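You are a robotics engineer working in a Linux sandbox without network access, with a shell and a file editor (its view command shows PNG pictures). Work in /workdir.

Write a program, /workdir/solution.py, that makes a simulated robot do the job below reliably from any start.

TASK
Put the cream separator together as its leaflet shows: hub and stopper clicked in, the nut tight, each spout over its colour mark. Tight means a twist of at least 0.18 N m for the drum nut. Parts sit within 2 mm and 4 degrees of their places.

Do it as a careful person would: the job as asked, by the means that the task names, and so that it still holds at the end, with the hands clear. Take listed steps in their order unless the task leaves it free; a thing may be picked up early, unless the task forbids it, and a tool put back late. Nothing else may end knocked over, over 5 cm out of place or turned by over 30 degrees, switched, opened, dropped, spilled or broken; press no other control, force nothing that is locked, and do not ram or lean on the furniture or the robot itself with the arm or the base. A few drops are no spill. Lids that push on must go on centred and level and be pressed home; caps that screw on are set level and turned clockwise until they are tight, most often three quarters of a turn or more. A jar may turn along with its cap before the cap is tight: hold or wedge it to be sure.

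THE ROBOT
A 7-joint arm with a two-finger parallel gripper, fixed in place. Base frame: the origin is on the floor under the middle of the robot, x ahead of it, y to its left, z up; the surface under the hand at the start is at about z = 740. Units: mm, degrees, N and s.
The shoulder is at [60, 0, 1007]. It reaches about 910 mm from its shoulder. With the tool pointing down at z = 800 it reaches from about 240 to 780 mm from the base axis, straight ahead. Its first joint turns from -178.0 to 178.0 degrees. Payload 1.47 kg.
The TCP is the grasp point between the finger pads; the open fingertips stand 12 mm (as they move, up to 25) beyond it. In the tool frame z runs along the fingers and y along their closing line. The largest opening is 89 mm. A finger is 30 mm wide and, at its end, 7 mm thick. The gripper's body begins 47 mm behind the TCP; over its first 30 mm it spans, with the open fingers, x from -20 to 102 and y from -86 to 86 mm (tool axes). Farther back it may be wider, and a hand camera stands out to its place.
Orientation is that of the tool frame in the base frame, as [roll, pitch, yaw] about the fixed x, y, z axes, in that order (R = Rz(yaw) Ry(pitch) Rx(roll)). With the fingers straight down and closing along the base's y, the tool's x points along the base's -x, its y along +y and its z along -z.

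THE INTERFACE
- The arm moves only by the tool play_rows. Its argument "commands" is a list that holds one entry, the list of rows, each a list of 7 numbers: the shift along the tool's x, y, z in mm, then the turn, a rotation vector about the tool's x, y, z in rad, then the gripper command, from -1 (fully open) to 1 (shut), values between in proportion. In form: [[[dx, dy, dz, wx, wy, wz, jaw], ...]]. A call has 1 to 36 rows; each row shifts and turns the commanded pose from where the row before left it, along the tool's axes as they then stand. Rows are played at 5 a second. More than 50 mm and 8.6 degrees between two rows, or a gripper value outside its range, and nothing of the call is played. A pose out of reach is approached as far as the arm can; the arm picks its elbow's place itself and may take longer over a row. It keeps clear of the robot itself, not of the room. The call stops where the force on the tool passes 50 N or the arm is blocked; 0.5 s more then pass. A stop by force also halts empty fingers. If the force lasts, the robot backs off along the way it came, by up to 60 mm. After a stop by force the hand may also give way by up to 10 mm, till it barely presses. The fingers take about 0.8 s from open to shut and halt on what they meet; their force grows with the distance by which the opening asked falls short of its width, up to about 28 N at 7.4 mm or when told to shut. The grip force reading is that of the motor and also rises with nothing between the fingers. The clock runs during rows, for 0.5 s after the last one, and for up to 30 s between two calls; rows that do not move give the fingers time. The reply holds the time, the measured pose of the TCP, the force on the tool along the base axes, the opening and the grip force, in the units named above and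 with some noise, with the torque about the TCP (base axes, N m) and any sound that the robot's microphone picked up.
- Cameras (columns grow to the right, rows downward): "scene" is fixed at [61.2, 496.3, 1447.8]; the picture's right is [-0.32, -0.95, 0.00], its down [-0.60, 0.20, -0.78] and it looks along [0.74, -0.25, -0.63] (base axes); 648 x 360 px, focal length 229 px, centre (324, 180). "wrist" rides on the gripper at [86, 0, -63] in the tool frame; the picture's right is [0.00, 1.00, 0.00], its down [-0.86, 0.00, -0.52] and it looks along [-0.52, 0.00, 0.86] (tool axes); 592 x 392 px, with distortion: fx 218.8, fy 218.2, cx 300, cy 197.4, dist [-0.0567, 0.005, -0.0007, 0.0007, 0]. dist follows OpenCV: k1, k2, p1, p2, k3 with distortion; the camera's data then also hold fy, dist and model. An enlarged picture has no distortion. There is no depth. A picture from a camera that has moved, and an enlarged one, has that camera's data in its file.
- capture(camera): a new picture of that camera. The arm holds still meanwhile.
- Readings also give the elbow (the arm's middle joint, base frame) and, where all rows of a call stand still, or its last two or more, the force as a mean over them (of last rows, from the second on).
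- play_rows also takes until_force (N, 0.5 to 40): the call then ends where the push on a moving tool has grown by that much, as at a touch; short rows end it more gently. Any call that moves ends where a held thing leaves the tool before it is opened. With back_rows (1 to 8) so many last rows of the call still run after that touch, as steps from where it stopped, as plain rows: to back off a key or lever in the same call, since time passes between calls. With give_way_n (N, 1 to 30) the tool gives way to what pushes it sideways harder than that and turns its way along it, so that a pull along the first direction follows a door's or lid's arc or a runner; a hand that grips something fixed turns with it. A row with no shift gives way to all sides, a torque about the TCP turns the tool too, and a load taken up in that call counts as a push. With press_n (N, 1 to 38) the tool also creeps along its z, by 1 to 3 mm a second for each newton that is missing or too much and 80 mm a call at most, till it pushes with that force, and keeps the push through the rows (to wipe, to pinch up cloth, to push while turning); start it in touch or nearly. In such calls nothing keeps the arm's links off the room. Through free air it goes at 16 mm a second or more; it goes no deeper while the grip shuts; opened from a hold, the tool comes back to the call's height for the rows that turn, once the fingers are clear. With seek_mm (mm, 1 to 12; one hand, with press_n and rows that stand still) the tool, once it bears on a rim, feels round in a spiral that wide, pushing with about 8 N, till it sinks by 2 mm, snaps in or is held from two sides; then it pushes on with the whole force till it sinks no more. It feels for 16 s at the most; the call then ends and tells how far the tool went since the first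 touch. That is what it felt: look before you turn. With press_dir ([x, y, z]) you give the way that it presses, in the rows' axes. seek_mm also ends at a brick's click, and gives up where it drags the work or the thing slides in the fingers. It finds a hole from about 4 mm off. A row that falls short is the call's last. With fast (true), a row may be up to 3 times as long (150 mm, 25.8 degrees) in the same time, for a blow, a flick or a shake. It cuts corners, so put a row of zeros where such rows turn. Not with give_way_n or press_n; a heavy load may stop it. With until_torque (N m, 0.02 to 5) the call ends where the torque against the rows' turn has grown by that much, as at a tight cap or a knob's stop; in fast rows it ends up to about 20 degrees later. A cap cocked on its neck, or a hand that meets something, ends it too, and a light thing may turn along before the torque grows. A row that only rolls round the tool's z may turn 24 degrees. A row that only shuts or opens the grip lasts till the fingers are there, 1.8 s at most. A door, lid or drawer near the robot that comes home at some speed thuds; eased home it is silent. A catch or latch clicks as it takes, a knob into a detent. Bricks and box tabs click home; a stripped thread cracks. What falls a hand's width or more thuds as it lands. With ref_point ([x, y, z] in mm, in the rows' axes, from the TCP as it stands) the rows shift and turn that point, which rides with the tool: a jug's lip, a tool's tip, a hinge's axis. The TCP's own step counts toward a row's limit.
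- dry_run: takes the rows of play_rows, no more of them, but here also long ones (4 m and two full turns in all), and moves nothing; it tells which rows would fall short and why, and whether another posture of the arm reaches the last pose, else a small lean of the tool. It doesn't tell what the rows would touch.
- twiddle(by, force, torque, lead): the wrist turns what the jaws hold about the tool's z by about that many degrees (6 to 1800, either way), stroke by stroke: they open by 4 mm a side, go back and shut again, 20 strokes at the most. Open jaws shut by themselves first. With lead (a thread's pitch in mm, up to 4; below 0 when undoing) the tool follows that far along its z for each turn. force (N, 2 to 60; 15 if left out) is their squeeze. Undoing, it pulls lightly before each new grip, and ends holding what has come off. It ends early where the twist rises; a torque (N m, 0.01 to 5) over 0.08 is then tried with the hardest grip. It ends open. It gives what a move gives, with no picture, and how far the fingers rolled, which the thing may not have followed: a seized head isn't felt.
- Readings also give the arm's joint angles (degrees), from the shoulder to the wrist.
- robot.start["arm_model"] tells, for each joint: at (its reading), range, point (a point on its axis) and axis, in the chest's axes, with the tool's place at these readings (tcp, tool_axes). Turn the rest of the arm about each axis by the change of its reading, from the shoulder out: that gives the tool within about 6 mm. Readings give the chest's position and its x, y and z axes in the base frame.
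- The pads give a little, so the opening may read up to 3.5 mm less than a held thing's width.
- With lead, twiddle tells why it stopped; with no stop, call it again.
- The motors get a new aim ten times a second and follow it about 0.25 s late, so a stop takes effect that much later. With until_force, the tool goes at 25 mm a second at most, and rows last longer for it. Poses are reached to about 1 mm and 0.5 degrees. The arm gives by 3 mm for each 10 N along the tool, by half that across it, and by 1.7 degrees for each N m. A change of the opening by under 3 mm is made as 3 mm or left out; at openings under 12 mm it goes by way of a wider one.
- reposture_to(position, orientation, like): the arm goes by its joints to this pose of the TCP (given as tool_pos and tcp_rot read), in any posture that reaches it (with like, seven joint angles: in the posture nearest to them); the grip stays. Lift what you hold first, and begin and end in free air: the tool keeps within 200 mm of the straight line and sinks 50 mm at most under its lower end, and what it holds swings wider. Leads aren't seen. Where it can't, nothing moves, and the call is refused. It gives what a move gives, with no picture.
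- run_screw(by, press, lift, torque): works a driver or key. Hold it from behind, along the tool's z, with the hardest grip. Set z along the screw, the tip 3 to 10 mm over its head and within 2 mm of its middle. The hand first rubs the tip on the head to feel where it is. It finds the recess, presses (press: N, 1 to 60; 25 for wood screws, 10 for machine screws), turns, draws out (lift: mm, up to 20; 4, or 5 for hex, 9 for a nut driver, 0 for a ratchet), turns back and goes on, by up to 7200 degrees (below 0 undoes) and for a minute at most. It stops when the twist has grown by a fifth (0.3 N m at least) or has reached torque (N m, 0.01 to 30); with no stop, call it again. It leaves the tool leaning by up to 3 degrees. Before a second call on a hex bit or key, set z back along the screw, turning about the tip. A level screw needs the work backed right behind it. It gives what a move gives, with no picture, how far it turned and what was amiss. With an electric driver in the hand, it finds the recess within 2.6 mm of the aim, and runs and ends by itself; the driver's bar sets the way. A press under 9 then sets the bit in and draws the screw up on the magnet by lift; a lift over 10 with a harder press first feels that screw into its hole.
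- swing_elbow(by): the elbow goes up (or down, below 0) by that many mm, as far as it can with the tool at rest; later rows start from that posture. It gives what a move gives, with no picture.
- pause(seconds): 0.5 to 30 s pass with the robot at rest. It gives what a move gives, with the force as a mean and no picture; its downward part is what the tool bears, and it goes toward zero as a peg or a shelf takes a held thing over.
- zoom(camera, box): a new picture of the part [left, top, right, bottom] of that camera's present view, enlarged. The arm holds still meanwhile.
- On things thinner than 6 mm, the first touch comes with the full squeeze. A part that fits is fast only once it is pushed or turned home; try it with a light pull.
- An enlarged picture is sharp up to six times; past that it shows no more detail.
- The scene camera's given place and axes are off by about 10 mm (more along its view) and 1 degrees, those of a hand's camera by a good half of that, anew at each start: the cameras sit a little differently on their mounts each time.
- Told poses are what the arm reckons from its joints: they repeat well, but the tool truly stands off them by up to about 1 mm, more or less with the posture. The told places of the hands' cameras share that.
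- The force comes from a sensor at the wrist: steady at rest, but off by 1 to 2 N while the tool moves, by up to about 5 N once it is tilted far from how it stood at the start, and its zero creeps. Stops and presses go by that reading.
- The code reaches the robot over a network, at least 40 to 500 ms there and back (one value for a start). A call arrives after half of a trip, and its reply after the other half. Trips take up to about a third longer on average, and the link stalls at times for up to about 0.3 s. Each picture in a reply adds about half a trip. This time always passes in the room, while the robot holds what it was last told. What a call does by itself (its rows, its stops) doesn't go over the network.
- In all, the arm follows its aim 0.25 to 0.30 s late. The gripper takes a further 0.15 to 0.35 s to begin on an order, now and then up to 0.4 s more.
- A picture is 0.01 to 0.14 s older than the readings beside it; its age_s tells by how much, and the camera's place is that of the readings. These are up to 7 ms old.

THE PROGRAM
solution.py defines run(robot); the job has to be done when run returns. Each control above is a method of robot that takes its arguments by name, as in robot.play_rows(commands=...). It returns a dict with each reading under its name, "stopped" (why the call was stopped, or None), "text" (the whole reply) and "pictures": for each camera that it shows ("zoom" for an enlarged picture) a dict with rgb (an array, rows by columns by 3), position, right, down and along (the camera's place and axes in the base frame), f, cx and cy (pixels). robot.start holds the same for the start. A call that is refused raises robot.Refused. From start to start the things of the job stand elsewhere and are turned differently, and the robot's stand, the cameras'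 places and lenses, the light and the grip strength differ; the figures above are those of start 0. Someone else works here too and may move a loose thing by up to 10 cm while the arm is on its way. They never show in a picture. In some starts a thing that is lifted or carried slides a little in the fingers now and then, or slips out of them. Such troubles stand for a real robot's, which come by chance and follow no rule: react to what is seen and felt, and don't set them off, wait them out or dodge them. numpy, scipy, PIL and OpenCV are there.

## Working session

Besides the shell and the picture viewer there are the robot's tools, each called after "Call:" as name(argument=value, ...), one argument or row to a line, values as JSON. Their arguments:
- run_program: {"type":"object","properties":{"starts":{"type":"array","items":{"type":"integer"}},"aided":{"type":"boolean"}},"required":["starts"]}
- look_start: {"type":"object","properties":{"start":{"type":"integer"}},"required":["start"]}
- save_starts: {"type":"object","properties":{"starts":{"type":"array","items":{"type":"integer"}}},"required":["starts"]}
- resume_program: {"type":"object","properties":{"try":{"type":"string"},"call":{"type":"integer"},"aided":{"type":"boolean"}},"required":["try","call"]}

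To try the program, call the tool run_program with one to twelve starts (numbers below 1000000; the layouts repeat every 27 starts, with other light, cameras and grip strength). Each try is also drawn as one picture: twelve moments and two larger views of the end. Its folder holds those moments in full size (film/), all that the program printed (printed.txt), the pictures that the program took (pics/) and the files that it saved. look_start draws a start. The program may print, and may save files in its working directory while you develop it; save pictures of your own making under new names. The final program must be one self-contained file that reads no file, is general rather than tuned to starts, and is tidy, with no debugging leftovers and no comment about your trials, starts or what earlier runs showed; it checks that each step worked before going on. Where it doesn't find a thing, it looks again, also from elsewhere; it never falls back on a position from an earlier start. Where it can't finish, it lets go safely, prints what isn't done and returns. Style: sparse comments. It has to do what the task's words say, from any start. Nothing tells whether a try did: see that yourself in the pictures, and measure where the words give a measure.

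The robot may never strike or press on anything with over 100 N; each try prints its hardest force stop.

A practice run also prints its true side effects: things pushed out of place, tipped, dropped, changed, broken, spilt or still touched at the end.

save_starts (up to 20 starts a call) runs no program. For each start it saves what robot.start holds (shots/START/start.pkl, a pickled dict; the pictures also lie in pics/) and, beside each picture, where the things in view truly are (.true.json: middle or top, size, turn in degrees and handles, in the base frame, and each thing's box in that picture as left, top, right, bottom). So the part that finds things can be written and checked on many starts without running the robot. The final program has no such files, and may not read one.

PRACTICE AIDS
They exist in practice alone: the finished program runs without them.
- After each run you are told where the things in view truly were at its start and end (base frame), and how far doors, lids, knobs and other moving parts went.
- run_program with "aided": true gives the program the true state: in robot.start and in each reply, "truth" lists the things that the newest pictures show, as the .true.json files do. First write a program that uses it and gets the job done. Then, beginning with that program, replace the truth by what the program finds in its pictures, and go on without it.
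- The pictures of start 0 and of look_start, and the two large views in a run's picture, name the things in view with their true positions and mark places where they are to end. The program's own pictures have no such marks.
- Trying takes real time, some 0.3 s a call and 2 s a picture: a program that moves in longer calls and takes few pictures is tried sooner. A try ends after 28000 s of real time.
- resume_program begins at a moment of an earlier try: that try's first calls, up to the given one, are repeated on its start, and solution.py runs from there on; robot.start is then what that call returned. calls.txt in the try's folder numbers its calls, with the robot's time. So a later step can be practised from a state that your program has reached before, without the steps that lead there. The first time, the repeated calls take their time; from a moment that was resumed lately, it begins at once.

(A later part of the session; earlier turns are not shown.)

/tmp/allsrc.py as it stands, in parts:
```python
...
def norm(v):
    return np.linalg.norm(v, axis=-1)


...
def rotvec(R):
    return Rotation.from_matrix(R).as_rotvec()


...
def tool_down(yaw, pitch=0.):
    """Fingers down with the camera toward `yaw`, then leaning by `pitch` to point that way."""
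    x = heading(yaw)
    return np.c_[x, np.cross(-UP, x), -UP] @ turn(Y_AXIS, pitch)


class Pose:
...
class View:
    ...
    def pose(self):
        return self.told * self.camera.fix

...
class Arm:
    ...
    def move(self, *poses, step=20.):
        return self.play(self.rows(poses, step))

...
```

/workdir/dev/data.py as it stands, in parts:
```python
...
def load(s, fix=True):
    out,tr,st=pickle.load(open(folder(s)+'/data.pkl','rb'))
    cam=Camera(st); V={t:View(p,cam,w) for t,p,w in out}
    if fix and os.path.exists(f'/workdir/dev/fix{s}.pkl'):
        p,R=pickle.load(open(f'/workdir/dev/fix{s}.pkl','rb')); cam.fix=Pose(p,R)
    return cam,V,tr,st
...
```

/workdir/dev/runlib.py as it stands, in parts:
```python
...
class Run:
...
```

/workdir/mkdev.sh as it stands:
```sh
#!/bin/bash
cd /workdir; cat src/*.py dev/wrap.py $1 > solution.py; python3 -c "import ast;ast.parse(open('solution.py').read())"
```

View /tmp/m.png

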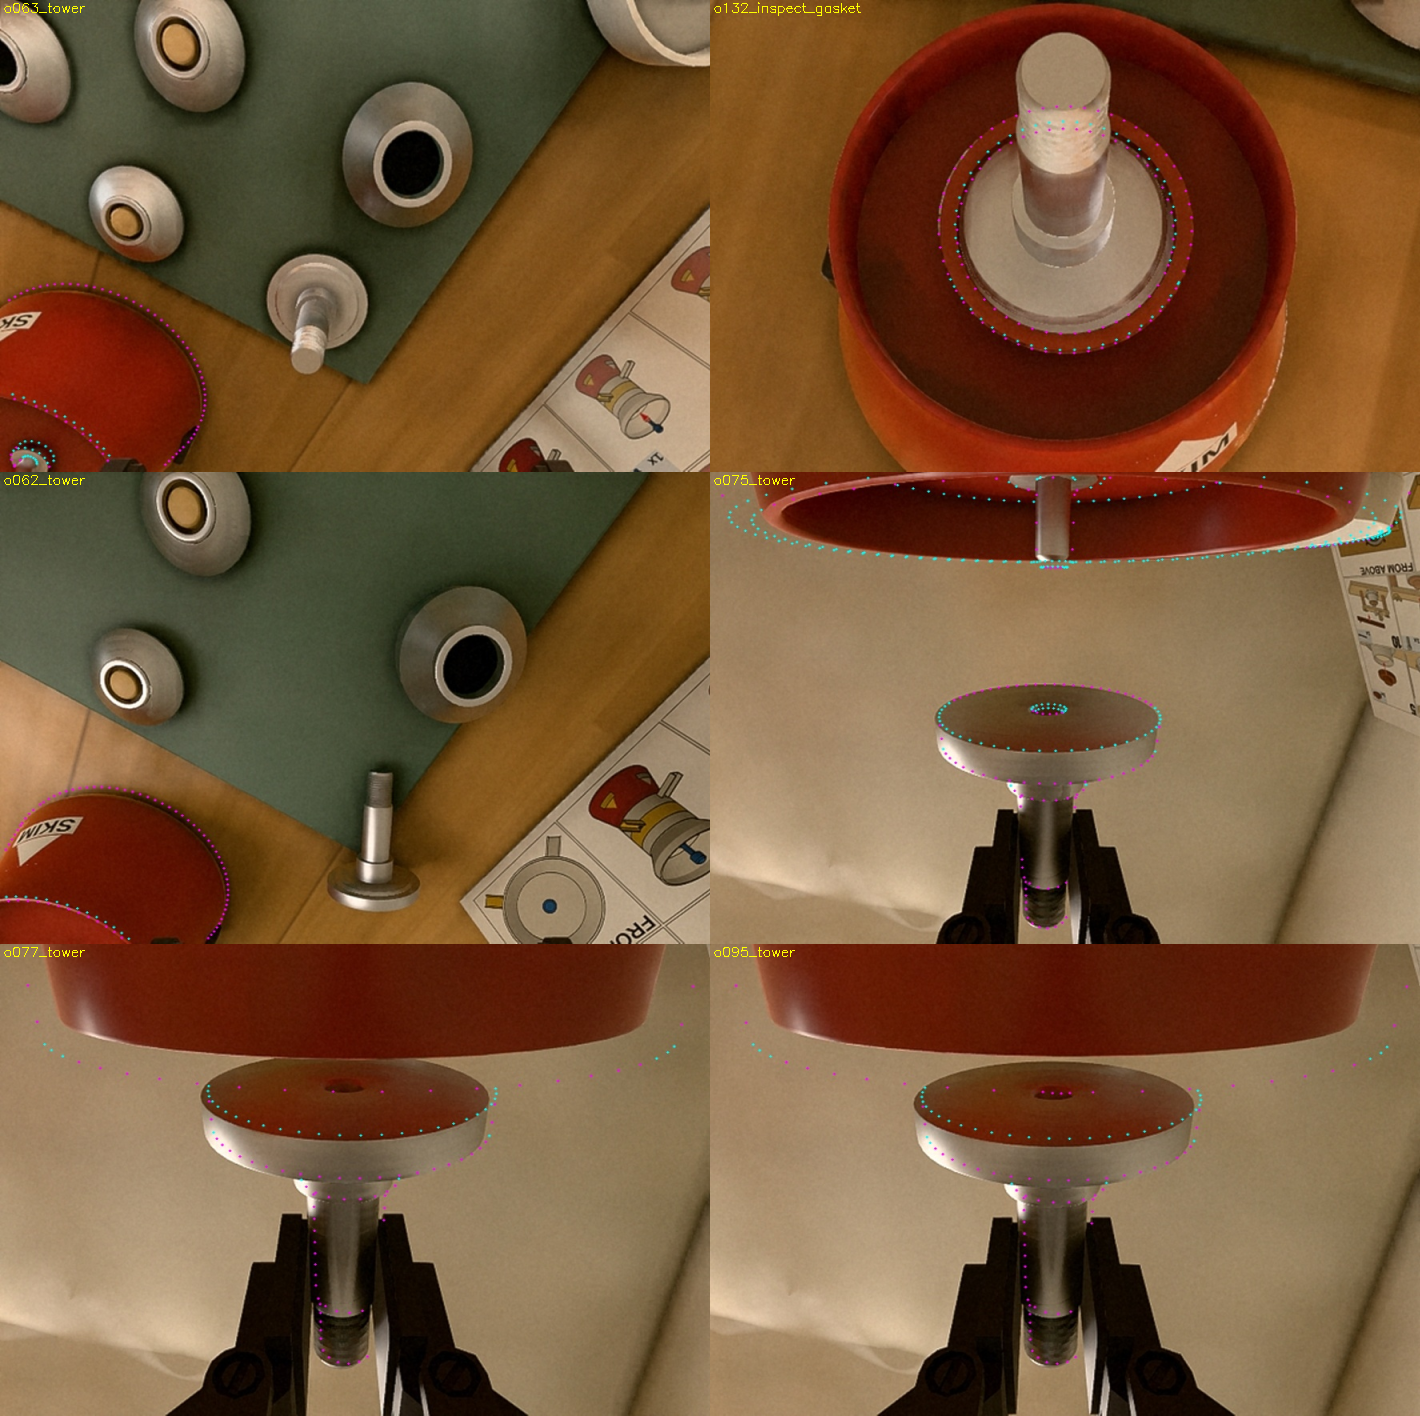

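```bash
cd /workdir; cat > /tmp/a.py <<'E'
import sys; sys.path.insert(0,'/workdir/dev')
from runlib import *
for name,lo,hi in(('031_start20',64,126),('031_start1',64,100)):
  r=Run(name)
  for n,k,ap,aR,gp,gR,ep,eR,F,st in r.d['moves']:
    if lo<=n<=hi: print(n,k,'go',np.round(gp-ap,1),'%.0f°'%np.degrees(norm(rotvec(gR@aR.T))),'err',np.round(ep-gp,1),np.round(np.degrees(rotvec(eR@gR.T)),2),(st or '')[:12])
E
python3 /tmp/a.py
```

```text
65 move go [ 175.4 -186.1  -74.1] 21° err [-0.7  1.  -0. ] [-0.17  0.02  0.18] 
66 feel go [ 10.5 -21.3  -6.7] 1° err [-0.1 -1.1 -0.1] [ 0.19 -0.14 -0.22] 
68 feel go [  4.  -13.5 -46.6] 1° err [-0.8  0.6  0.4] [-0.3  -0.1   0.13] 
69 move go [ 0.8 -0.6 -0.4] 0° err [ 1.3  0.1 -0.5] [0.25 0.15 0.  ] 
70 feel go [-0.9 -1.8 -6.3] 0° err [ 0.1 -0.8 -0.1] [ 0.25  0.15 -0.3 ] 
73 move go [-103.7 -141.2   83.5] 40° err [ 0.4 -0.7  0.1] [0.2  0.14 0.02] 
75 feel go [  1.3   2.6 -24.9] 0° err [-0.4 -0.5  0.3] [ 0.3  -0.07  0.  ] 
77 move go [0.2 0.5 0. ] 0° err [ 0.5  0.3 -0.2] [-0.48  0.04  0.08] 
78 feel go [ -0.5  -0.3 -32.5] 0° err [ 0.3 -0.4  7.7] [ 0.15 -0.04  0.03] stopped in r
83 move go [ -9.1 -11.4  16.8] 20° err [-0.2 -0.1  0. ] [-0.1   0.11  0.2 ] 
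84 feel go [ 0.  -8.4 -0. ] 6° err [0.1 0.3 0. ] [-0.  -0.  -0.1] 
85 move go [ -0.1  -0.3 -15. ] 0° err [-0.1 -0.5  0. ] [-0.  -0.  -0.1] 
87 feel go [  0.2   0.2 -15.2] 0° err [0.6 0.7 0.1] [-0.  -0.  -0.1] 
88 feel go [-0.6 -0.7 -9.1] 0° err [ 0.2 -0.   5.5] [-0.  -0.  -0.1] stopped in r
108 move go [-0.3  0.3 29.7] 1° err [ -2.9   0.2 -13.6] [-0.14  0.57  0.4 ] 
110 move go [ -76.9  239.9 -105.4] 75° err [ 1.2 -0.6 -0.9] [-0.13 -0.28 -0.4 ] 
112 feel go [ -2.7   1.3 -48.6] 1° err [-0.1  0.1  0.7] [0.09 0.05 0.  ] 
113 move go [ 0.1 -0.1 -0.7] 0° err [ 0.5 -0.7 -0.3] [0.09 0.05 0.  ] 
114 feel go [-0.5  0.7 -8.1] 0° err [-0.2  0.4  2. ] [0.09 0.05 0.  ] stopped in r
115 move go [ 0.   0.  -0.2] 0° err [-0.  -0.1  0.2] [0. 0. 0.] 
118 move go [ 118.3 -233.2  140.1] 34° err [ 0.9 -0.5 -1.2] [0.1  0.02 0.17] 
120 feel go [ -0.9   1.4 -23.2] 1° err [-0.6 -0.1 -0.5] [ 0.11  0.2  -0.01] 
122 move go [0.4 0.3 0. ] 0° err [0.4 0.4 0. ] [ 0.08  0.06 -0.  ] 
124 feel go [ -0.4  -0.4 -86.3] 0° err [-0.3  1.3  2.1] [ 0.08  0.06 -0.  ] 
64 move go [ 228.2 -223.4 -108.5] 17° err [-0.1 -0.  -0.8] [ 0.15 -0.03 -0.01] 
66 move go [ 0.3 -0.1  0.1] 1° err [-0.2  0.3  0.2] [ 0.07  0.14 -0.14] 
68 feel go [  6.5 -12.6 -46. ] 1° err [ 1.1 -0.4  0.4] [0.08 0.11 0.17] 
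69 move go [-1.1  0.4 -0.4] 0° err [-1.1  0.3  0.2] [-0.01  0.06  0.27] 
70 feel go [ 1.9 -2.  -6.9] 0° err [ 0.6 -0.2 -0.1] [-0.15 -0.11 -0.1 ] 
73 move go [-117.3 -130.8  117.5] 143° err [-0.5  0.6 -0.7] [-0.27 -0.29 -0.25] 
74 feel go [ -6.2  -6.1 -11.8] 17° err [-0.2 -0.3  0.5] [ 0.07  0.33 -0.11] 
76 feel go [  1.4   8.5 -23.8] 0° err [-0.1  0.  -0.6] [ 0.33 -0.07 -0.02] 
78 move go [ 0.1 -0.4  0. ] 1° err [-0.1  0.1  0. ] [-0.09 -0.02  0.1 ] 
79 feel go [  0.1  -0.1 -31.3] 0° err [ 0.1  0.6 18.3] [-0.19 -0.01  0.1 ] stopped in r
80 move go [0.  0.  6.5] 0° err [-0.4  0.  -0.6] [ 0.11  0.03 -0.1 ] 
81 move go [ 1.4 -0.6  0. ] 0° err [ 0.4 -0.4  0.1] [-0.09 -0.02  0.1 ] 
82 feel go [ -0.4   0.4 -24.3] 0° err [ 0.4 -0.6 18.4] [-0.19 -0.   -0.  ] stopped in r
83 move go [0.  0.  6.5] 0° err [-0.5  0.  -0.4] [0.11 0.03 0.1 ] 
84 move go [-2.1  0.6  0. ] 0° err [ 0.5  0.5 -0.2] [-0.09 -0.   -0.  ] 
85 feel go [ -0.5  -0.5 -24.3] 0° err [ 0.7  0.4 18.5] [-0.19 -0.01 -0.  ] stopped in r
86 move go [0.  0.  6.5] 0° err [-0.4  0.  -0.6] [0.11 0.05 0.  ] 
87 move go [0.8 0.7 0. ] 0° err [0.3 0.1 0.1] [-0.1  -0.03  0.1 ] 
88 feel go [ -0.3  -0.1 -24.5] 0° err [ 0.6  0.3 18.4] [-0.08 -0.4  -0.02] stopped in r
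89 move go [0.  0.  6.5] 0° err [-0.9 -0.6 -0.3] [ 0.39  0.38 -0.08] 
90 move go [ 0.2 -1.9  0. ] 0° err [1.  0.2 0.1] [ 0.4 -0.1 -0.1] 
91 feel go [ -1.   -0.2 -24.7] 0° err [ 0.2 -0.1 18.3] [-0.3  -0.05 -0.01] stopped in r
92 move go [0.  0.  6.5] 0° err [ 0.   0.1 -0.4] [0.01 0.07 0.  ] 
93 move go [ 0.  0. 10.] 0° err [0.1 0.1 0. ] [-0.01 -0.04 -0.1 ] 
94 feel go [-0.2  1.  -1.9] 0° err [-0.3 -0.2 -0.2] [ 0.11 -0.04  0.1 ] 
96 move go [0.4 0.6 0. ] 0° err [ 0.7 -0.   0. ] [-0.31 -0.06  0.  ] 
97 feel go [ -0.7   0.  -32.9] 0° err [ 0.6  0.4 19. ] [-0.17  0.17 -0.19] stopped in r
98 move go [0.  0.  6.5] 0° err [-0.3  0.   0. ] [ 0.36 -0.25  0.09] 
99 move go [ 0.8 -0.4  0. ] 0° err [-0.1 -1.  -0.7] [-0.05  0.29  0.22] 
100 feel go [  0.1   1.  -24.8] 0° err [ 0.2  0.4 19. ] [-0.49  0.08  0.31] stopped in r
```

```bash
cd /workdir; cat > /tmp/tw_exec.py <<'E'
def tweak(j):
    def go():
        a=j.arm; out=[]
        a.move(Pose((440,-20,1000),tool_down(10,0)))
        def play(tag,rows,**k):
            p0=a.pose; a.play([[*r,0,0,0,a.jaw] for r in rows],**k); out.append((tag,np.sum(rows,0),p0.p,p0.R,a.pose.p,a.pose.R))
        for i in range(6): play('zero',[[0,0,0]])
        for i in range(10): play('x.3',[[.3,0,0]])
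        for i in range(10): play('y.1',[[0,.1,0]])
        for i in range(4): play('zero',[[0,0,0]])
        for i in range(12): play('z20',[[0,0,10*(-1)**i]]*2)
        for i in range(12): play('z20+0',[[0,0,10*(-1)**i]]*2+[[0,0,0]]*3)
        for i in range(12): play('z20f',[[0,0,2*(-1)**i]]*10,until_force=3)
        for i in range(12): play('z2',[[0,0,2]])
        for i in range(8): play('x1',[[(-1)**i,0,0]])
        pickle.dump(out,open('exec.pkl','wb'))
    j.assemble=go
E
./mkdev.sh /tmp/tw_exec.py
```

```text
(no output)
```

Call:
run_program(
  starts=[20],
  aided=true,
)

```text
start 20: the program ran to its end; ended at 113 s after 88 calls; force stops 0; side effects: none; picture: runs/032_start20/film.png
truly, at the start (base frame, mm): separator housing middle [435.0, -27.0, 790.0], turned -88.0 degrees; rubber gasket middle [330.0, 200.0, 760.0], turned -91.0 degrees; cone disc middle [432.0, 370.0, 767.0], turned -90.0 degrees; cone disc middle [370.0, 290.0, 759.0], turned 76.0 degrees; cone disc middle [431.0, 198.0, 767.0], turned -90.0 degrees; cone disc middle [430.0, 112.0, 767.0], turned -90.0 degrees; cone disc middle [357.0, 150.0, 759.0], turned 134.0 degrees; long necked disc middle [264.0, 266.0, 758.0], turned -140.0 degrees; drum hood middle [541.0, 211.0, 777.0], turned -90.0 degrees; skim milk spout middle [351.0, -225.0, 771.0], turned 48.0 degrees; cream spout middle [324.0, -386.0, 771.0], turned -10.0 degrees; float chamber middle [601.0, 356.0, 765.0], turned 69.0 degrees; hollow float middle [473.0, -483.0, 754.0], turned 1.0 degrees; milk bowl middle [601.0, -207.0, 781.0], turned -90.0 degrees; drum hub middle [540.0, 116.0, 790.0], turned -90.0 degrees; drum nut middle [280.0, 64.0, 751.0], turned -168.0 degrees
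truly, at the end (base frame, mm): separator housing middle [435.0, -27.0, 790.0], turned -88.0 degrees; rubber gasket middle [330.0, 200.0, 760.0], turned -91.0 degrees; cone disc middle [432.0, 370.0, 767.0], turned -90.0 degrees; cone disc middle [370.0, 290.0, 759.0], turned 76.0 degrees; cone disc middle [431.0, 198.0, 767.0], turned -90.0 degrees; cone disc middle [430.0, 112.0, 767.0], turned -90.0 degrees; cone disc middle [357.0, 150.0, 759.0], turned 134.0 degrees; long necked disc middle [264.0, 266.0, 758.0], turned -140.0 degrees; drum hood middle [541.0, 211.0, 777.0], turned -90.0 degrees; skim milk spout middle [351.0, -225.0, 771.0], turned 48.0 degrees; cream spout middle [324.0, -386.0, 771.0], turned -10.0 degrees; float chamber middle [601.0, 356.0, 765.0], turned 69.0 degrees; hollow float middle [473.0, -483.0, 754.0], turned 1.0 degrees; milk bowl middle [601.0, -207.0, 781.0], turned -90.0 degrees; drum hub middle [540.0, 116.0, 790.0], turned -90.0 degrees; drum nut middle [280.0, 64.0, 751.0], turned -168.0 degrees
The cream separator is put together.
[ 113|  71] end, calls 88
```

```bash
cd /workdir; cat > /tmp/a.py <<'E'
import sys; sys.path.insert(0,'/workdir/dev')
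from runlib import *
o=pickle.load(open('runs/032_start20/exec.pkl','rb')); c=o[0][2].copy(); R=o[0][3]
for tag,d,p0,R0,p1,R1 in o:
    c=c+R@d; print(tag.ljust(6),'step err',np.round(p1-p0-R0@d,1),'cum',np.round(p1-c,1),np.round(np.degrees(rotvec(R1@R.T)),1))
E
python3 /tmp/a.py | tr -s ' '
```

```text
zero step err [ 0. -0.1 0. ] cum [ 0. -0.1 0. ] [-0.1 -0. -0. ]
zero step err [0. 0. 0.] cum [ 0. -0.1 0. ] [-0.1 -0. -0. ]
zero step err [0. 0. 0.] cum [ 0. -0.1 0. ] [-0.1 -0. -0. ]
zero step err [0. 0. 0.] cum [ 0. -0.1 0. ] [-0.1 -0. -0. ]
zero step err [0. 0. 0.] cum [ 0. -0.1 0. ] [-0.1 -0. -0. ]
zero step err [0. 0. 0.] cum [ 0. -0.1 0. ] [-0.1 -0. -0. ]
x.3 step err [ 0. -0.3 0. ] cum [ 0. -0.4 0. ] [-0.1 -0. -0. ]
x.3 step err [ 0. -0.3 0. ] cum [ 0. -0.7 0. ] [-0.1 -0. -0. ]
x.3 step err [ 0. -0.3 0. ] cum [ 0.1 -1. 0. ] [-0.1 -0. -0. ]
x.3 step err [ 0. -0.3 0. ] cum [ 0.1 -1.3 0. ] [-0.1 -0. -0. ]
x.3 step err [ 0.2 1.3 -0.1] cum [ 0.3 0. -0.1] [-0.1 -0. 0.1]
x.3 step err [ 0. -0.5 0. ] cum [ 0.3 -0.5 -0.1] [-0.1 -0. -0. ]
x.3 step err [ 0. -0.3 0. ] cum [ 0.3 -0.8 -0.1] [-0.1 -0. -0. ]
x.3 step err [ 0. -0.3 0. ] cum [ 0.4 -1.1 -0.1] [-0.1 -0. -0. ]
x.3 step err [ 0. -0.3 0. ] cum [ 0.4 -1.4 -0.1] [-0.1 -0. -0. ]
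x.3 step err [ 0. -0.3 0. ] cum [ 0.4 -1.7 -0.1] [-0.1 -0. -0. ]
y.1 step err [-0.1 -0. 0. ] cum [ 0.3 -1.7 -0.1] [-0.1 -0. -0. ]
y.1 step err [-0.1 -0. 0. ] cum [ 0.2 -1.7 -0.1] [-0.1 -0. -0. ]
y.1 step err [-0.1 -0. 0. ] cum [ 0.1 -1.7 -0.1] [-0.1 -0. -0. ]
y.1 step err [-0.1 -0. 0. ] cum [ 0. -1.7 -0.1] [-0.1 -0. -0. ]
y.1 step err [-0.1 -0. 0. ] cum [-0.1 -1.7 -0.1] [-0.1 -0. -0. ]
y.1 step err [-0.1 -0. 0. ] cum [-0.2 -1.7 -0.1] [-0.1 -0. -0. ]
y.1 step err [-0.1 -0. 0. ] cum [-0.3 -1.7 -0.1] [-0.1 -0. -0. ]
y.1 step err [-0.1 -0. 0. ] cum [-0.4 -1.7 -0.1] [-0.1 -0. -0. ]
y.1 step err [-0.1 -0. 0. ] cum [-0.5 -1.8 -0.1] [-0.1 -0. -0. ]
y.1 step err [-0.1 -0. 0. ] cum [-0.6 -1.8 -0.1] [-0.1 -0. -0. ]
zero step err [0. 0. 0.] cum [-0.6 -1.8 -0.1] [-0.1 -0. -0. ]
zero step err [0. 0. 0.] cum [-0.6 -1.8 -0.1] [-0.1 -0. -0. ]
zero step err [0. 0. 0.] cum [-0.6 -1.8 -0.1] [-0.1 -0. -0. ]
zero step err [0. 0. 0.] cum [-0.6 -1.8 -0.1] [-0.1 -0. -0. ]
z20 step err [ 0.1 0. 20. ] cum [-0.5 -1.8 19.9] [-0.1 -0. -0. ]
z20 step err [-0.4 0.2 -1.1] cum [-0.9 -1.6 18.8] [-0.1 -0. -0. ]
z20 step err [0.3 0.2 0.9] cum [-0.6 -1.4 19.7] [-0.1 -0.1 0. ]
z20 step err [-0.3 -0.3 0.3] cum [-1. -1.7 20. ] [-0.1 -0. -0. ]
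z20 step err [ 0.2 0. -0.6] cum [-0.8 -1.7 19.4] [0. 0. 0.]
z20 step err [ 0.1 -0.1 0.5] cum [-0.7 -1.8 19.9] [-0.1 -0. -0. ]
z20 step err [ 0.1 0.1 -0.4] cum [-0.6 -1.7 19.5] [0. 0. 0.]
z20 step err [-0.2 0.1 0.4] cum [-0.8 -1.6 19.9] [-0.1 -0. -0. ]
z20 step err [ 0.2 0. -0.8] cum [-0.6 -1.6 19.1] [0. 0. 0.]
z20 step err [0. 0.1 0.4] cum [-0.6 -1.5 19.5] [-0.1 -0. -0. ]
z20 step err [-0.1 0. 0.1] cum [-0.7 -1.5 19.6] [0. 0. 0.]
z20 step err [ 0.2 0.2 -0.6] cum [-0.5 -1.3 19. ] [-0.1 -0. -0. ]
z20+0 step err [-0.2 -0.3 0.5] cum [-0.7 -1.6 19.5] [0. 0. 0.]
z20+0 step err [0. 0.1 0.1] cum [-0.7 -1.5 19.6] [-0.1 -0. -0. ]
z20+0 step err [-0.1 -0.1 -0.1] cum [-0.8 -1.6 19.5] [0. 0. 0.]
z20+0 step err [ 0.1 -0.1 0.2] cum [-0.7 -1.7 19.7] [-0.1 -0. -0. ]
z20+0 step err [-0.2 0.4 -0.4] cum [-0.9 -1.3 19.3] [-0.1 -0. -0. ]
z20+0 step err [-0.1 0.1 0. ] cum [-1. -1.2 19.3] [-0.1 -0. -0. ]
z20+0 step err [ 0.1 -0.3 0.4] cum [-0.9 -1.5 19.7] [-0.1 -0. -0. ]
z20+0 step err [ 0.1 -0. -0.2] cum [-0.8 -1.5 19.5] [-0.1 -0. -0. ]
z20+0 step err [-0.2 0.5 -0.5] cum [-1. -1. 19.] [-0.1 -0. -0. ]
z20+0 step err [ 0.3 -0.1 0.6] cum [-0.7 -1.1 19.6] [-0.1 -0. -0. ]
z20+0 step err [-0.1 -0.2 -0.1] cum [-0.8 -1.3 19.5] [-0.1 -0. -0. ]
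z20+0 step err [ 0. 0.3 -0.4] cum [-0.8 -1. 19.1] [-0.1 -0. -0. ]
z20f step err [ 0.3 -0.5 0.6] cum [-0.5 -1.5 19.7] [0. 0. 0.]
z20f step err [-0.4 -0. -0.3] cum [-0.9 -1.5 19.4] [-0.1 -0. -0. ]
z20f step err [ 0.5 -0.1 0.2] cum [-0.4 -1.6 19.6] [0. 0. 0.]
z20f step err [-0.1 -0.1 -0.3] cum [-0.5 -1.7 19.3] [-0.1 -0. -0. ]
z20f step err [-0.2 0.2 -0.2] cum [-0.7 -1.5 19.1] [0. 0. 0.]
z20f step err [ 0.1 -0. 0.5] cum [-0.6 -1.5 19.6] [-0.1 -0. -0. ]
z20f step err [ 0.2 0. -0. ] cum [-0.4 -1.5 19.6] [0. 0. 0.]
z20f step err [-0.2 0.1 -0.2] cum [-0.6 -1.4 19.4] [-0.1 -0. -0. ]
z20f step err [-0. 0. -0.1] cum [-0.6 -1.4 19.3] [0. 0. 0.]
z20f step err [-0.2 -0.2 0.5] cum [-0.8 -1.6 19.8] [-0.1 -0. -0. ]
z20f step err [ 0.2 0.4 -0.5] cum [-0.6 -1.2 19.3] [ 0. -0. 0.1]
z20f step err [-0.1 -0. -0.1] cum [-0.7 -1.2 19.2] [-0.1 -0. -0. ]
z2 step err [-0.1 -0.1 -0.2] cum [-0.8 -1.3 19. ] [-0.1 -0. 0.1]
z2 step err [ 0. -0.1 -0.1] cum [-0.8 -1.4 18.9] [-0.1 -0. 0.1]
z2 step err [0. 0. 0.9] cum [-0.8 -1.4 19.8] [-0.1 -0. 0.1]
z2 step err [ 0.2 -0.1 -0.5] cum [-0.6 -1.5 19.3] [ 0. -0. 0.1]
z2 step err [-0.1 0.1 0.2] cum [-0.7 -1.4 19.5] [-0.1 -0. 0.1]
z2 step err [-0.2 0. -0. ] cum [-0.8 -1.4 19.5] [-0.1 -0. -0. ]
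z2 step err [ 0. 0.1 -0.2] cum [-0.8 -1.3 19.3] [-0.1 -0. -0. ]
z2 step err [-0.1 -0.1 -0. ] cum [-0.9 -1.4 19.3] [0. 0. 0.]
z2 step err [ 0.2 0.3 -0. ] cum [-0.7 -1.1 19.3] [ 0. -0. 0.1]
z2 step err [ 0. -0.2 -0.2] cum [-0.7 -1.3 19.1] [-0.1 -0. 0.1]
z2 step err [ 0. -0.1 2.1] cum [-0.7 -1.4 21.2] [-0.1 -0. -0. ]
z2 step err [0. 0. 2.] cum [-0.7 -1.4 23.2] [-0.1 -0. -0. ]
x1 step err [ 0.1 -1. 0. ] cum [-0.6 -2.4 23.2] [-0.1 -0. -0. ]
x1 step err [ 0.3 0.1 -0. ] cum [-0.3 -2.3 23.2] [0. 0. 0.]
x1 step err [-0.2 -0.1 0. ] cum [-0.5 -2.4 23.2] [-0.1 -0. -0. ]
x1 step err [ 0.3 0.3 -0. ] cum [-0.2 -2.1 23.2] [0. 0. 0.]
x1 step err [-0.3 -0.2 0. ] cum [-0.5 -2.3 23.2] [-0.1 -0. -0. ]
x1 step err [ 0.4 -0. -0.1] cum [-0.1 -2.3 23.1] [0. 0. 0.]
x1 step err [-0.7 0.1 0. ] cum [-0.8 -2.2 23.1] [-0.1 -0. -0. ]
x1 step err [ 0.6 -0.3 0.2] cum [-0.2 -2.5 23.3] [0. 0. 0.]
```

```bash
cd /workdir; cat runs/032_start20/printed.txt; sed -n '1,4p;31,36p;76,82p' runs/032_start20/calls.txt | cut -c1-260; python3 -c "
import pickle,numpy as np
o=pickle.load(open('runs/032_start20/exec.pkl','rb'))
for i in (0,29,30,31,32,75,76,77,78): print(o[i][0],o[i][1],o[i][2],o[i][4],np.round(o[i][3][:,0],2))
"
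```

```text
The cream separator is put together.
[ 113|  71] end, calls 88
1 3.8 s play_rows
2 5.4 s play_rows
3 6.3 s play_rows
4 7.1 s play_rows
31 30.1 s play_rows
32 31.0 s play_rows
33 32.0 s play_rows
34 33.1 s play_rows
35 34.1 s play_rows
36 35.2 s play_rows
76 101.9 s play_rows
77 102.8 s play_rows
78 103.7 s play_rows
79 104.5 s play_rows
80 105.3 s play_rows
81 106.2 s play_rows
82 107.0 s play_rows
zero [0 0 0] [ 412.7 -105.6 1052.8] [ 412.7 -105.7 1052.8] [-0.07  1.   -0.  ]
zero [0 0 0] [ 412.9 -104.3 1052.7] [ 412.9 -104.3 1052.7] [-0.07  1.   -0.  ]
z20 [ 0  0 20] [ 412.9 -104.3 1052.7] [ 412.9 -104.3 1052.7] [-0.07  1.   -0.  ]
z20 [  0   0 -20] [ 412.9 -104.3 1052.7] [ 412.6 -104.1 1071.6] [-0.07  1.   -0.  ]
z20 [ 0  0 20] [ 412.6 -104.1 1071.6] [ 412.8 -103.9 1052.5] [-0.07  1.   -0.  ]
z2 [0 0 2] [ 412.7 -103.6 1054.1] [ 412.7 -103.8 1051.9] [-0.07  1.    0.  ]
z2 [0 0 2] [ 412.7 -103.8 1051.9] [ 412.7 -103.9 1052. ] [-0.07  1.   -0.  ]
z2 [0 0 2] [ 412.7 -103.9 1052. ] [ 412.7 -103.9 1052. ] [-0.07  1.   -0.  ]
x1 [1 0 0] [ 412.7 -103.9 1052. ] [ 412.7 -103.9 1052. ] [-0.07  1.   -0.  ]
```

```bash
cd /workdir; sed -i 's/a.move(Pose((440,-20,1000),tool_down(10,0)))/p=Pose((440,-20,980),tool_down(10,0)); a.jump(p,j.kinematics.reach([p])[0][0])/; s/for i in range(12): play(.z20+0.*/for i in range(8): play("x.7",[[.7,0,0]])/; s/range(6): play(.zero/range(2): play('"'"'zero/' /tmp/tw_exec.py; ./mkdev.sh /tmp/tw_exec.py; sed -i 's/032_/033_/' /tmp/a.py
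```

```text
(no output)
```

Call:
run_program(
  starts=[20],
  aided=true,
)

```text
start 20: the program ran to its end; ended at 96 s after 80 calls; force stops 0; side effects: none; picture: runs/033_start20/film.png
truly, at the start (base frame, mm): separator housing middle [435.0, -27.0, 790.0], turned -88.0 degrees; rubber gasket middle [330.0, 200.0, 760.0], turned -91.0 degrees; cone disc middle [432.0, 370.0, 767.0], turned -90.0 degrees; cone disc middle [370.0, 290.0, 759.0], turned 76.0 degrees; cone disc middle [431.0, 198.0, 767.0], turned -90.0 degrees; cone disc middle [430.0, 112.0, 767.0], turned -90.0 degrees; cone disc middle [357.0, 150.0, 759.0], turned 134.0 degrees; long necked disc middle [264.0, 266.0, 758.0], turned -140.0 degrees; drum hood middle [541.0, 211.0, 777.0], turned -90.0 degrees; skim milk spout middle [351.0, -225.0, 771.0], turned 48.0 degrees; cream spout middle [324.0, -386.0, 771.0], turned -10.0 degrees; float chamber middle [601.0, 356.0, 765.0], turned 69.0 degrees; hollow float middle [473.0, -483.0, 754.0], turned 1.0 degrees; milk bowl middle [601.0, -207.0, 781.0], turned -90.0 degrees; drum hub middle [540.0, 116.0, 790.0], turned -90.0 degrees; drum nut middle [280.0, 64.0, 751.0], turned -168.0 degrees
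truly, at the end (base frame, mm): separator housing middle [435.0, -27.0, 790.0], turned -88.0 degrees; rubber gasket middle [330.0, 200.0, 760.0], turned -91.0 degrees; cone disc middle [432.0, 370.0, 767.0], turned -90.0 degrees; cone disc middle [370.0, 290.0, 759.0], turned 76.0 degrees; cone disc middle [431.0, 198.0, 767.0], turned -90.0 degrees; cone disc middle [430.0, 112.0, 767.0], turned -90.0 degrees; cone disc middle [357.0, 150.0, 759.0], turned 134.0 degrees; long necked disc middle [264.0, 266.0, 758.0], turned -140.0 degrees; drum hood middle [541.0, 211.0, 777.0], turned -90.0 degrees; skim milk spout middle [351.0, -225.0, 771.0], turned 48.0 degrees; cream spout middle [324.0, -386.0, 771.0], turned -10.0 degrees; float chamber middle [601.0, 356.0, 765.0], turned 69.0 degrees; hollow float middle [473.0, -483.0, 754.0], turned 1.0 degrees; milk bowl middle [601.0, -207.0, 781.0], turned -90.0 degrees; drum hub middle [540.0, 116.0, 790.0], turned -90.0 degrees; drum nut middle [280.0, 64.0, 751.0], turned -168.0 degrees
The cream separator is put together.
[  96|  56] end, calls 80
```

```bash
cd /workdir; python3 /tmp/a.py | tr -s ' ' | sed 's/step err//'
```

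```text
zero  [ 0. -0.1 0.2] cum [ 0. -0.1 0.2] [-0. 0. -0.1]
zero  [0. 0. 0.] cum [ 0. -0.1 0.2] [-0. 0. -0.1]
x.3  [-0.3 -0.1 0. ] cum [-0.3 -0.2 0.2] [-0. 0. -0.1]
x.3  [0.5 0.7 0. ] cum [0.2 0.6 0.2] [-0. 0. -0.1]
x.3  [-0.3 -0.1 0. ] cum [-0.1 0.5 0.2] [-0. 0. -0.1]
x.3  [-0.3 -0.1 0. ] cum [-0.4 0.5 0.2] [-0. 0. -0.1]
x.3  [-0.3 -0.1 0. ] cum [-0.7 0.4 0.2] [-0. 0. -0.1]
x.3  [0.4 0.6 0.1] cum [-0.3 1.1 0.3] [-0. 0. -0.1]
x.3  [-0.4 -0.2 0. ] cum [-0.7 0.9 0.3] [-0. 0. -0.1]
x.3  [ 0.5 -1. -0.2] cum [-0.2 -0. 0.1] [-0. 0. -0.1]
x.3  [-0.4 0. 0. ] cum [-0.6 0. 0.1] [-0. 0. -0.1]
x.3  [0.7 0.5 0.1] cum [0.1 0.6 0.2] [-0. 0. -0.1]
y.1  [-0.1 0.1 -0. ] cum [0. 0.7 0.2] [-0. 0. -0.1]
y.1  [-0. 0.1 -0. ] cum [0. 0.8 0.2] [-0. 0. -0.1]
y.1  [-0. 0.1 -0. ] cum [-0. 0.9 0.2] [-0. 0. -0.1]
y.1  [-0. 0.1 -0. ] cum [-0. 1. 0.2] [-0. 0. -0.1]
y.1  [-0. 0.1 -0. ] cum [-0. 1.1 0.2] [-0. 0. -0.1]
y.1  [-0. 0.1 -0. ] cum [-0.1 1.2 0.2] [-0. 0. -0.1]
y.1  [-0. 0.1 -0. ] cum [-0.1 1.3 0.2] [-0. 0. -0.1]
y.1  [-0.3 -1.2 -0. ] cum [-0.4 0.1 0.2] [-0. 0. -0.1]
y.1  [-0.1 0.1 -0. ] cum [-0.5 0.2 0.2] [-0. 0. -0.1]
y.1  [-0. 0.1 -0. ] cum [-0.5 0.3 0.2] [-0. 0. -0.1]
zero  [0. 0. 0.] cum [-0.5 0.3 0.2] [-0. 0. -0.1]
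zero  [0. 0. 0.] cum [-0.5 0.3 0.2] [-0. 0. -0.1]
zero  [0. 0. 0.] cum [-0.5 0.3 0.2] [-0. 0. -0.1]
zero  [0. 0. 0.] cum [-0.5 0.3 0.2] [-0. 0. -0.1]
z20  [-0.1 0.2 0.1] cum [-0.6 0.4 0.3] [-0. 0. -0.1]
z20  [ 0.2 -0.2 0. ] cum [-0.4 0.3 0.3] [ 0. -0.1 -0.1]
z20  [-0.2 0.2 -0.3] cum [-0.6 0.4 0. ] [-0. 0. -0.1]
z20  [-0. -0.2 0.4] cum [-0.6 0.3 0.4] [ 0. -0.1 -0.1]
z20  [-0. 0.1 -0.4] cum [-0.6 0.3 0. ] [-0. 0. -0.1]
z20  [-0.1 -0.1 -0.1] cum [-0.7 0.3 -0.1] [ 0. -0.1 -0.1]
z20  [0.4 0.2 0.2] cum [-0.3 0.4 0.1] [-0. 0. -0.1]
z20  [-0.1 -0.1 0.1] cum [-0.4 0.4 0.2] [ 0. -0.1 -0.1]
z20  [-0.1 0.2 0.2] cum [-0.5 0.5 0.4] [-0. 0. -0.1]
z20  [ 0.2 -0.3 -0.3] cum [-0.3 0.3 0.1] [ 0. -0.1 -0.1]
z20  [-0.3 -0. 0.1] cum [-0.6 0.2 0.2] [-0. 0. -0.1]
z20  [-0. 0.2 0.2] cum [-0.6 0.5 0.4] [ 0. -0.1 -0.1]
x.7  [ 0.5 0.5 -0.2] cum [-0.1 0.9 0.2] [-0. 0. -0.1]
x.7  [ 0. -1.1 0. ] cum [-0.1 -0.2 0.2] [-0. 0. -0.1]
x.7  [-0.1 0.6 0. ] cum [-0.2 0.4 0.2] [-0. 0. -0.1]
x.7  [-0.7 -0.2 0. ] cum [-0.9 0.2 0.2] [-0. 0. -0.1]
x.7  [0.3 0.8 0.3] cum [-0.6 1. 0.5] [-0. 0. -0.1]
x.7  [ 0.7 -0.6 -0.2] cum [0.1 0.3 0.3] [-0. 0. -0.1]
x.7  [-0.7 -0.1 0. ] cum [-0.6 0.2 0.3] [-0. 0. -0.1]
x.7  [ 0.2 0.8 -0.3] cum [-0.3 1. 0. ] [-0. 0. -0.1]
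z20f  [ 0.2 0.1 -0. ] cum [-0.1 1.1 0. ] [-0. 0. -0.1]
z20f  [-0.2 -0.5 0.4] cum [-0.3 0.6 0.4] [ 0. -0.1 -0.1]
z20f  [ 0.5 -0. -0.6] cum [ 0.2 0.6 -0.2] [-0. 0. -0.1]
z20f  [-0.4 -0.1 -0.2] cum [-0.2 0.5 -0.4] [ 0. -0.1 -0.1]
z20f  [-0.1 0.1 0.2] cum [-0.3 0.6 -0.2] [-0. 0. -0.1]
z20f  [-0.1 0. 0. ] cum [-0.4 0.6 -0.2] [ 0. -0.1 -0.1]
z20f  [ 0.6 -0. 0.2] cum [0.2 0.6 0. ] [-0. 0. -0.1]
z20f  [-0.5 0. -0.1] cum [-0.3 0.6 -0.1] [ 0. -0.1 -0.1]
z20f  [ 0.3 -0. -0.1] cum [-0. 0.6 -0.2] [-0. 0. -0.1]
z20f  [-0.2 0. 0.4] cum [-0.2 0.6 0.2] [ 0. -0.1 -0.1]
z20f  [-0. -0.2 -0.2] cum [-0.2 0.4 0. ] [-0. 0. -0.1]
z20f  [-0.2 0. -0.1] cum [-0.4 0.4 -0.1] [ 0. -0.1 -0.1]
z2  [-0. 0. -0.] cum [-0.4 0.4 -0.1] [-0. 0. -0.1]
z2  [ 0.1 0. -0. ] cum [-0.3 0.4 -0.1] [-0. 0. -0.1]
z2  [ 0.2 -0.2 -0.2] cum [-0.1 0.2 -0.3] [-0. 0. -0.1]
z2  [-0.1 0.2 0.9] cum [-0.2 0.4 0.6] [-0. 0. -0.1]
z2  [ 0. 0. -0.4] cum [-0.2 0.4 0.2] [-0. 0. -0.1]
z2  [ 0.1 -0.2 -0.2] cum [-0.1 0.3 0. ] [-0. 0. -0.1]
z2  [ 0. 0.3 -0.1] cum [-0.1 0.6 -0.1] [-0. 0. -0.1]
z2  [-0.1 0. -0.1] cum [-0.2 0.6 -0.2] [-0. 0. -0.1]
z2  [ 0.1 -0.1 0.1] cum [-0.1 0.5 -0.1] [-0. 0. -0.1]
z2  [ 0.2 0. -0.2] cum [ 0.1 0.5 -0.3] [-0. 0. -0.1]
z2  [-0.2 0. 0.1] cum [-0.1 0.5 -0.2] [-0. 0. -0.1]
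z2  [ 0. 0. -0.5] cum [-0.1 0.5 -0.7] [-0. 0. -0.1]
x1  [-0.1 0.7 0.6] cum [-0.2 1.2 -0.1] [-0. 0. -0.1]
x1  [ 0.2 -0.6 -0.1] cum [-0. 0.6 -0.2] [-0. 0. -0.1]
x1  [-0.2 0.5 0. ] cum [-0.2 1.1 -0.2] [-0. 0. -0.1]
x1  [-0. -0.3 -0.2] cum [-0.2 0.8 -0.4] [-0. 0. -0.1]
x1  [ 0. 0.4 -0.1] cum [-0.2 1.2 -0.5] [-0. 0. -0.1]
x1  [-0.1 -0.6 0.1] cum [-0.3 0.6 -0.4] [-0. 0. -0.1]
x1  [0. 0.5 0.2] cum [-0.3 1.1 -0.2] [-0. 0. -0.1]
x1  [ 0.5 -0.6 -0.1] cum [ 0.2 0.5 -0.3] [-0. 0. -0.1]
```

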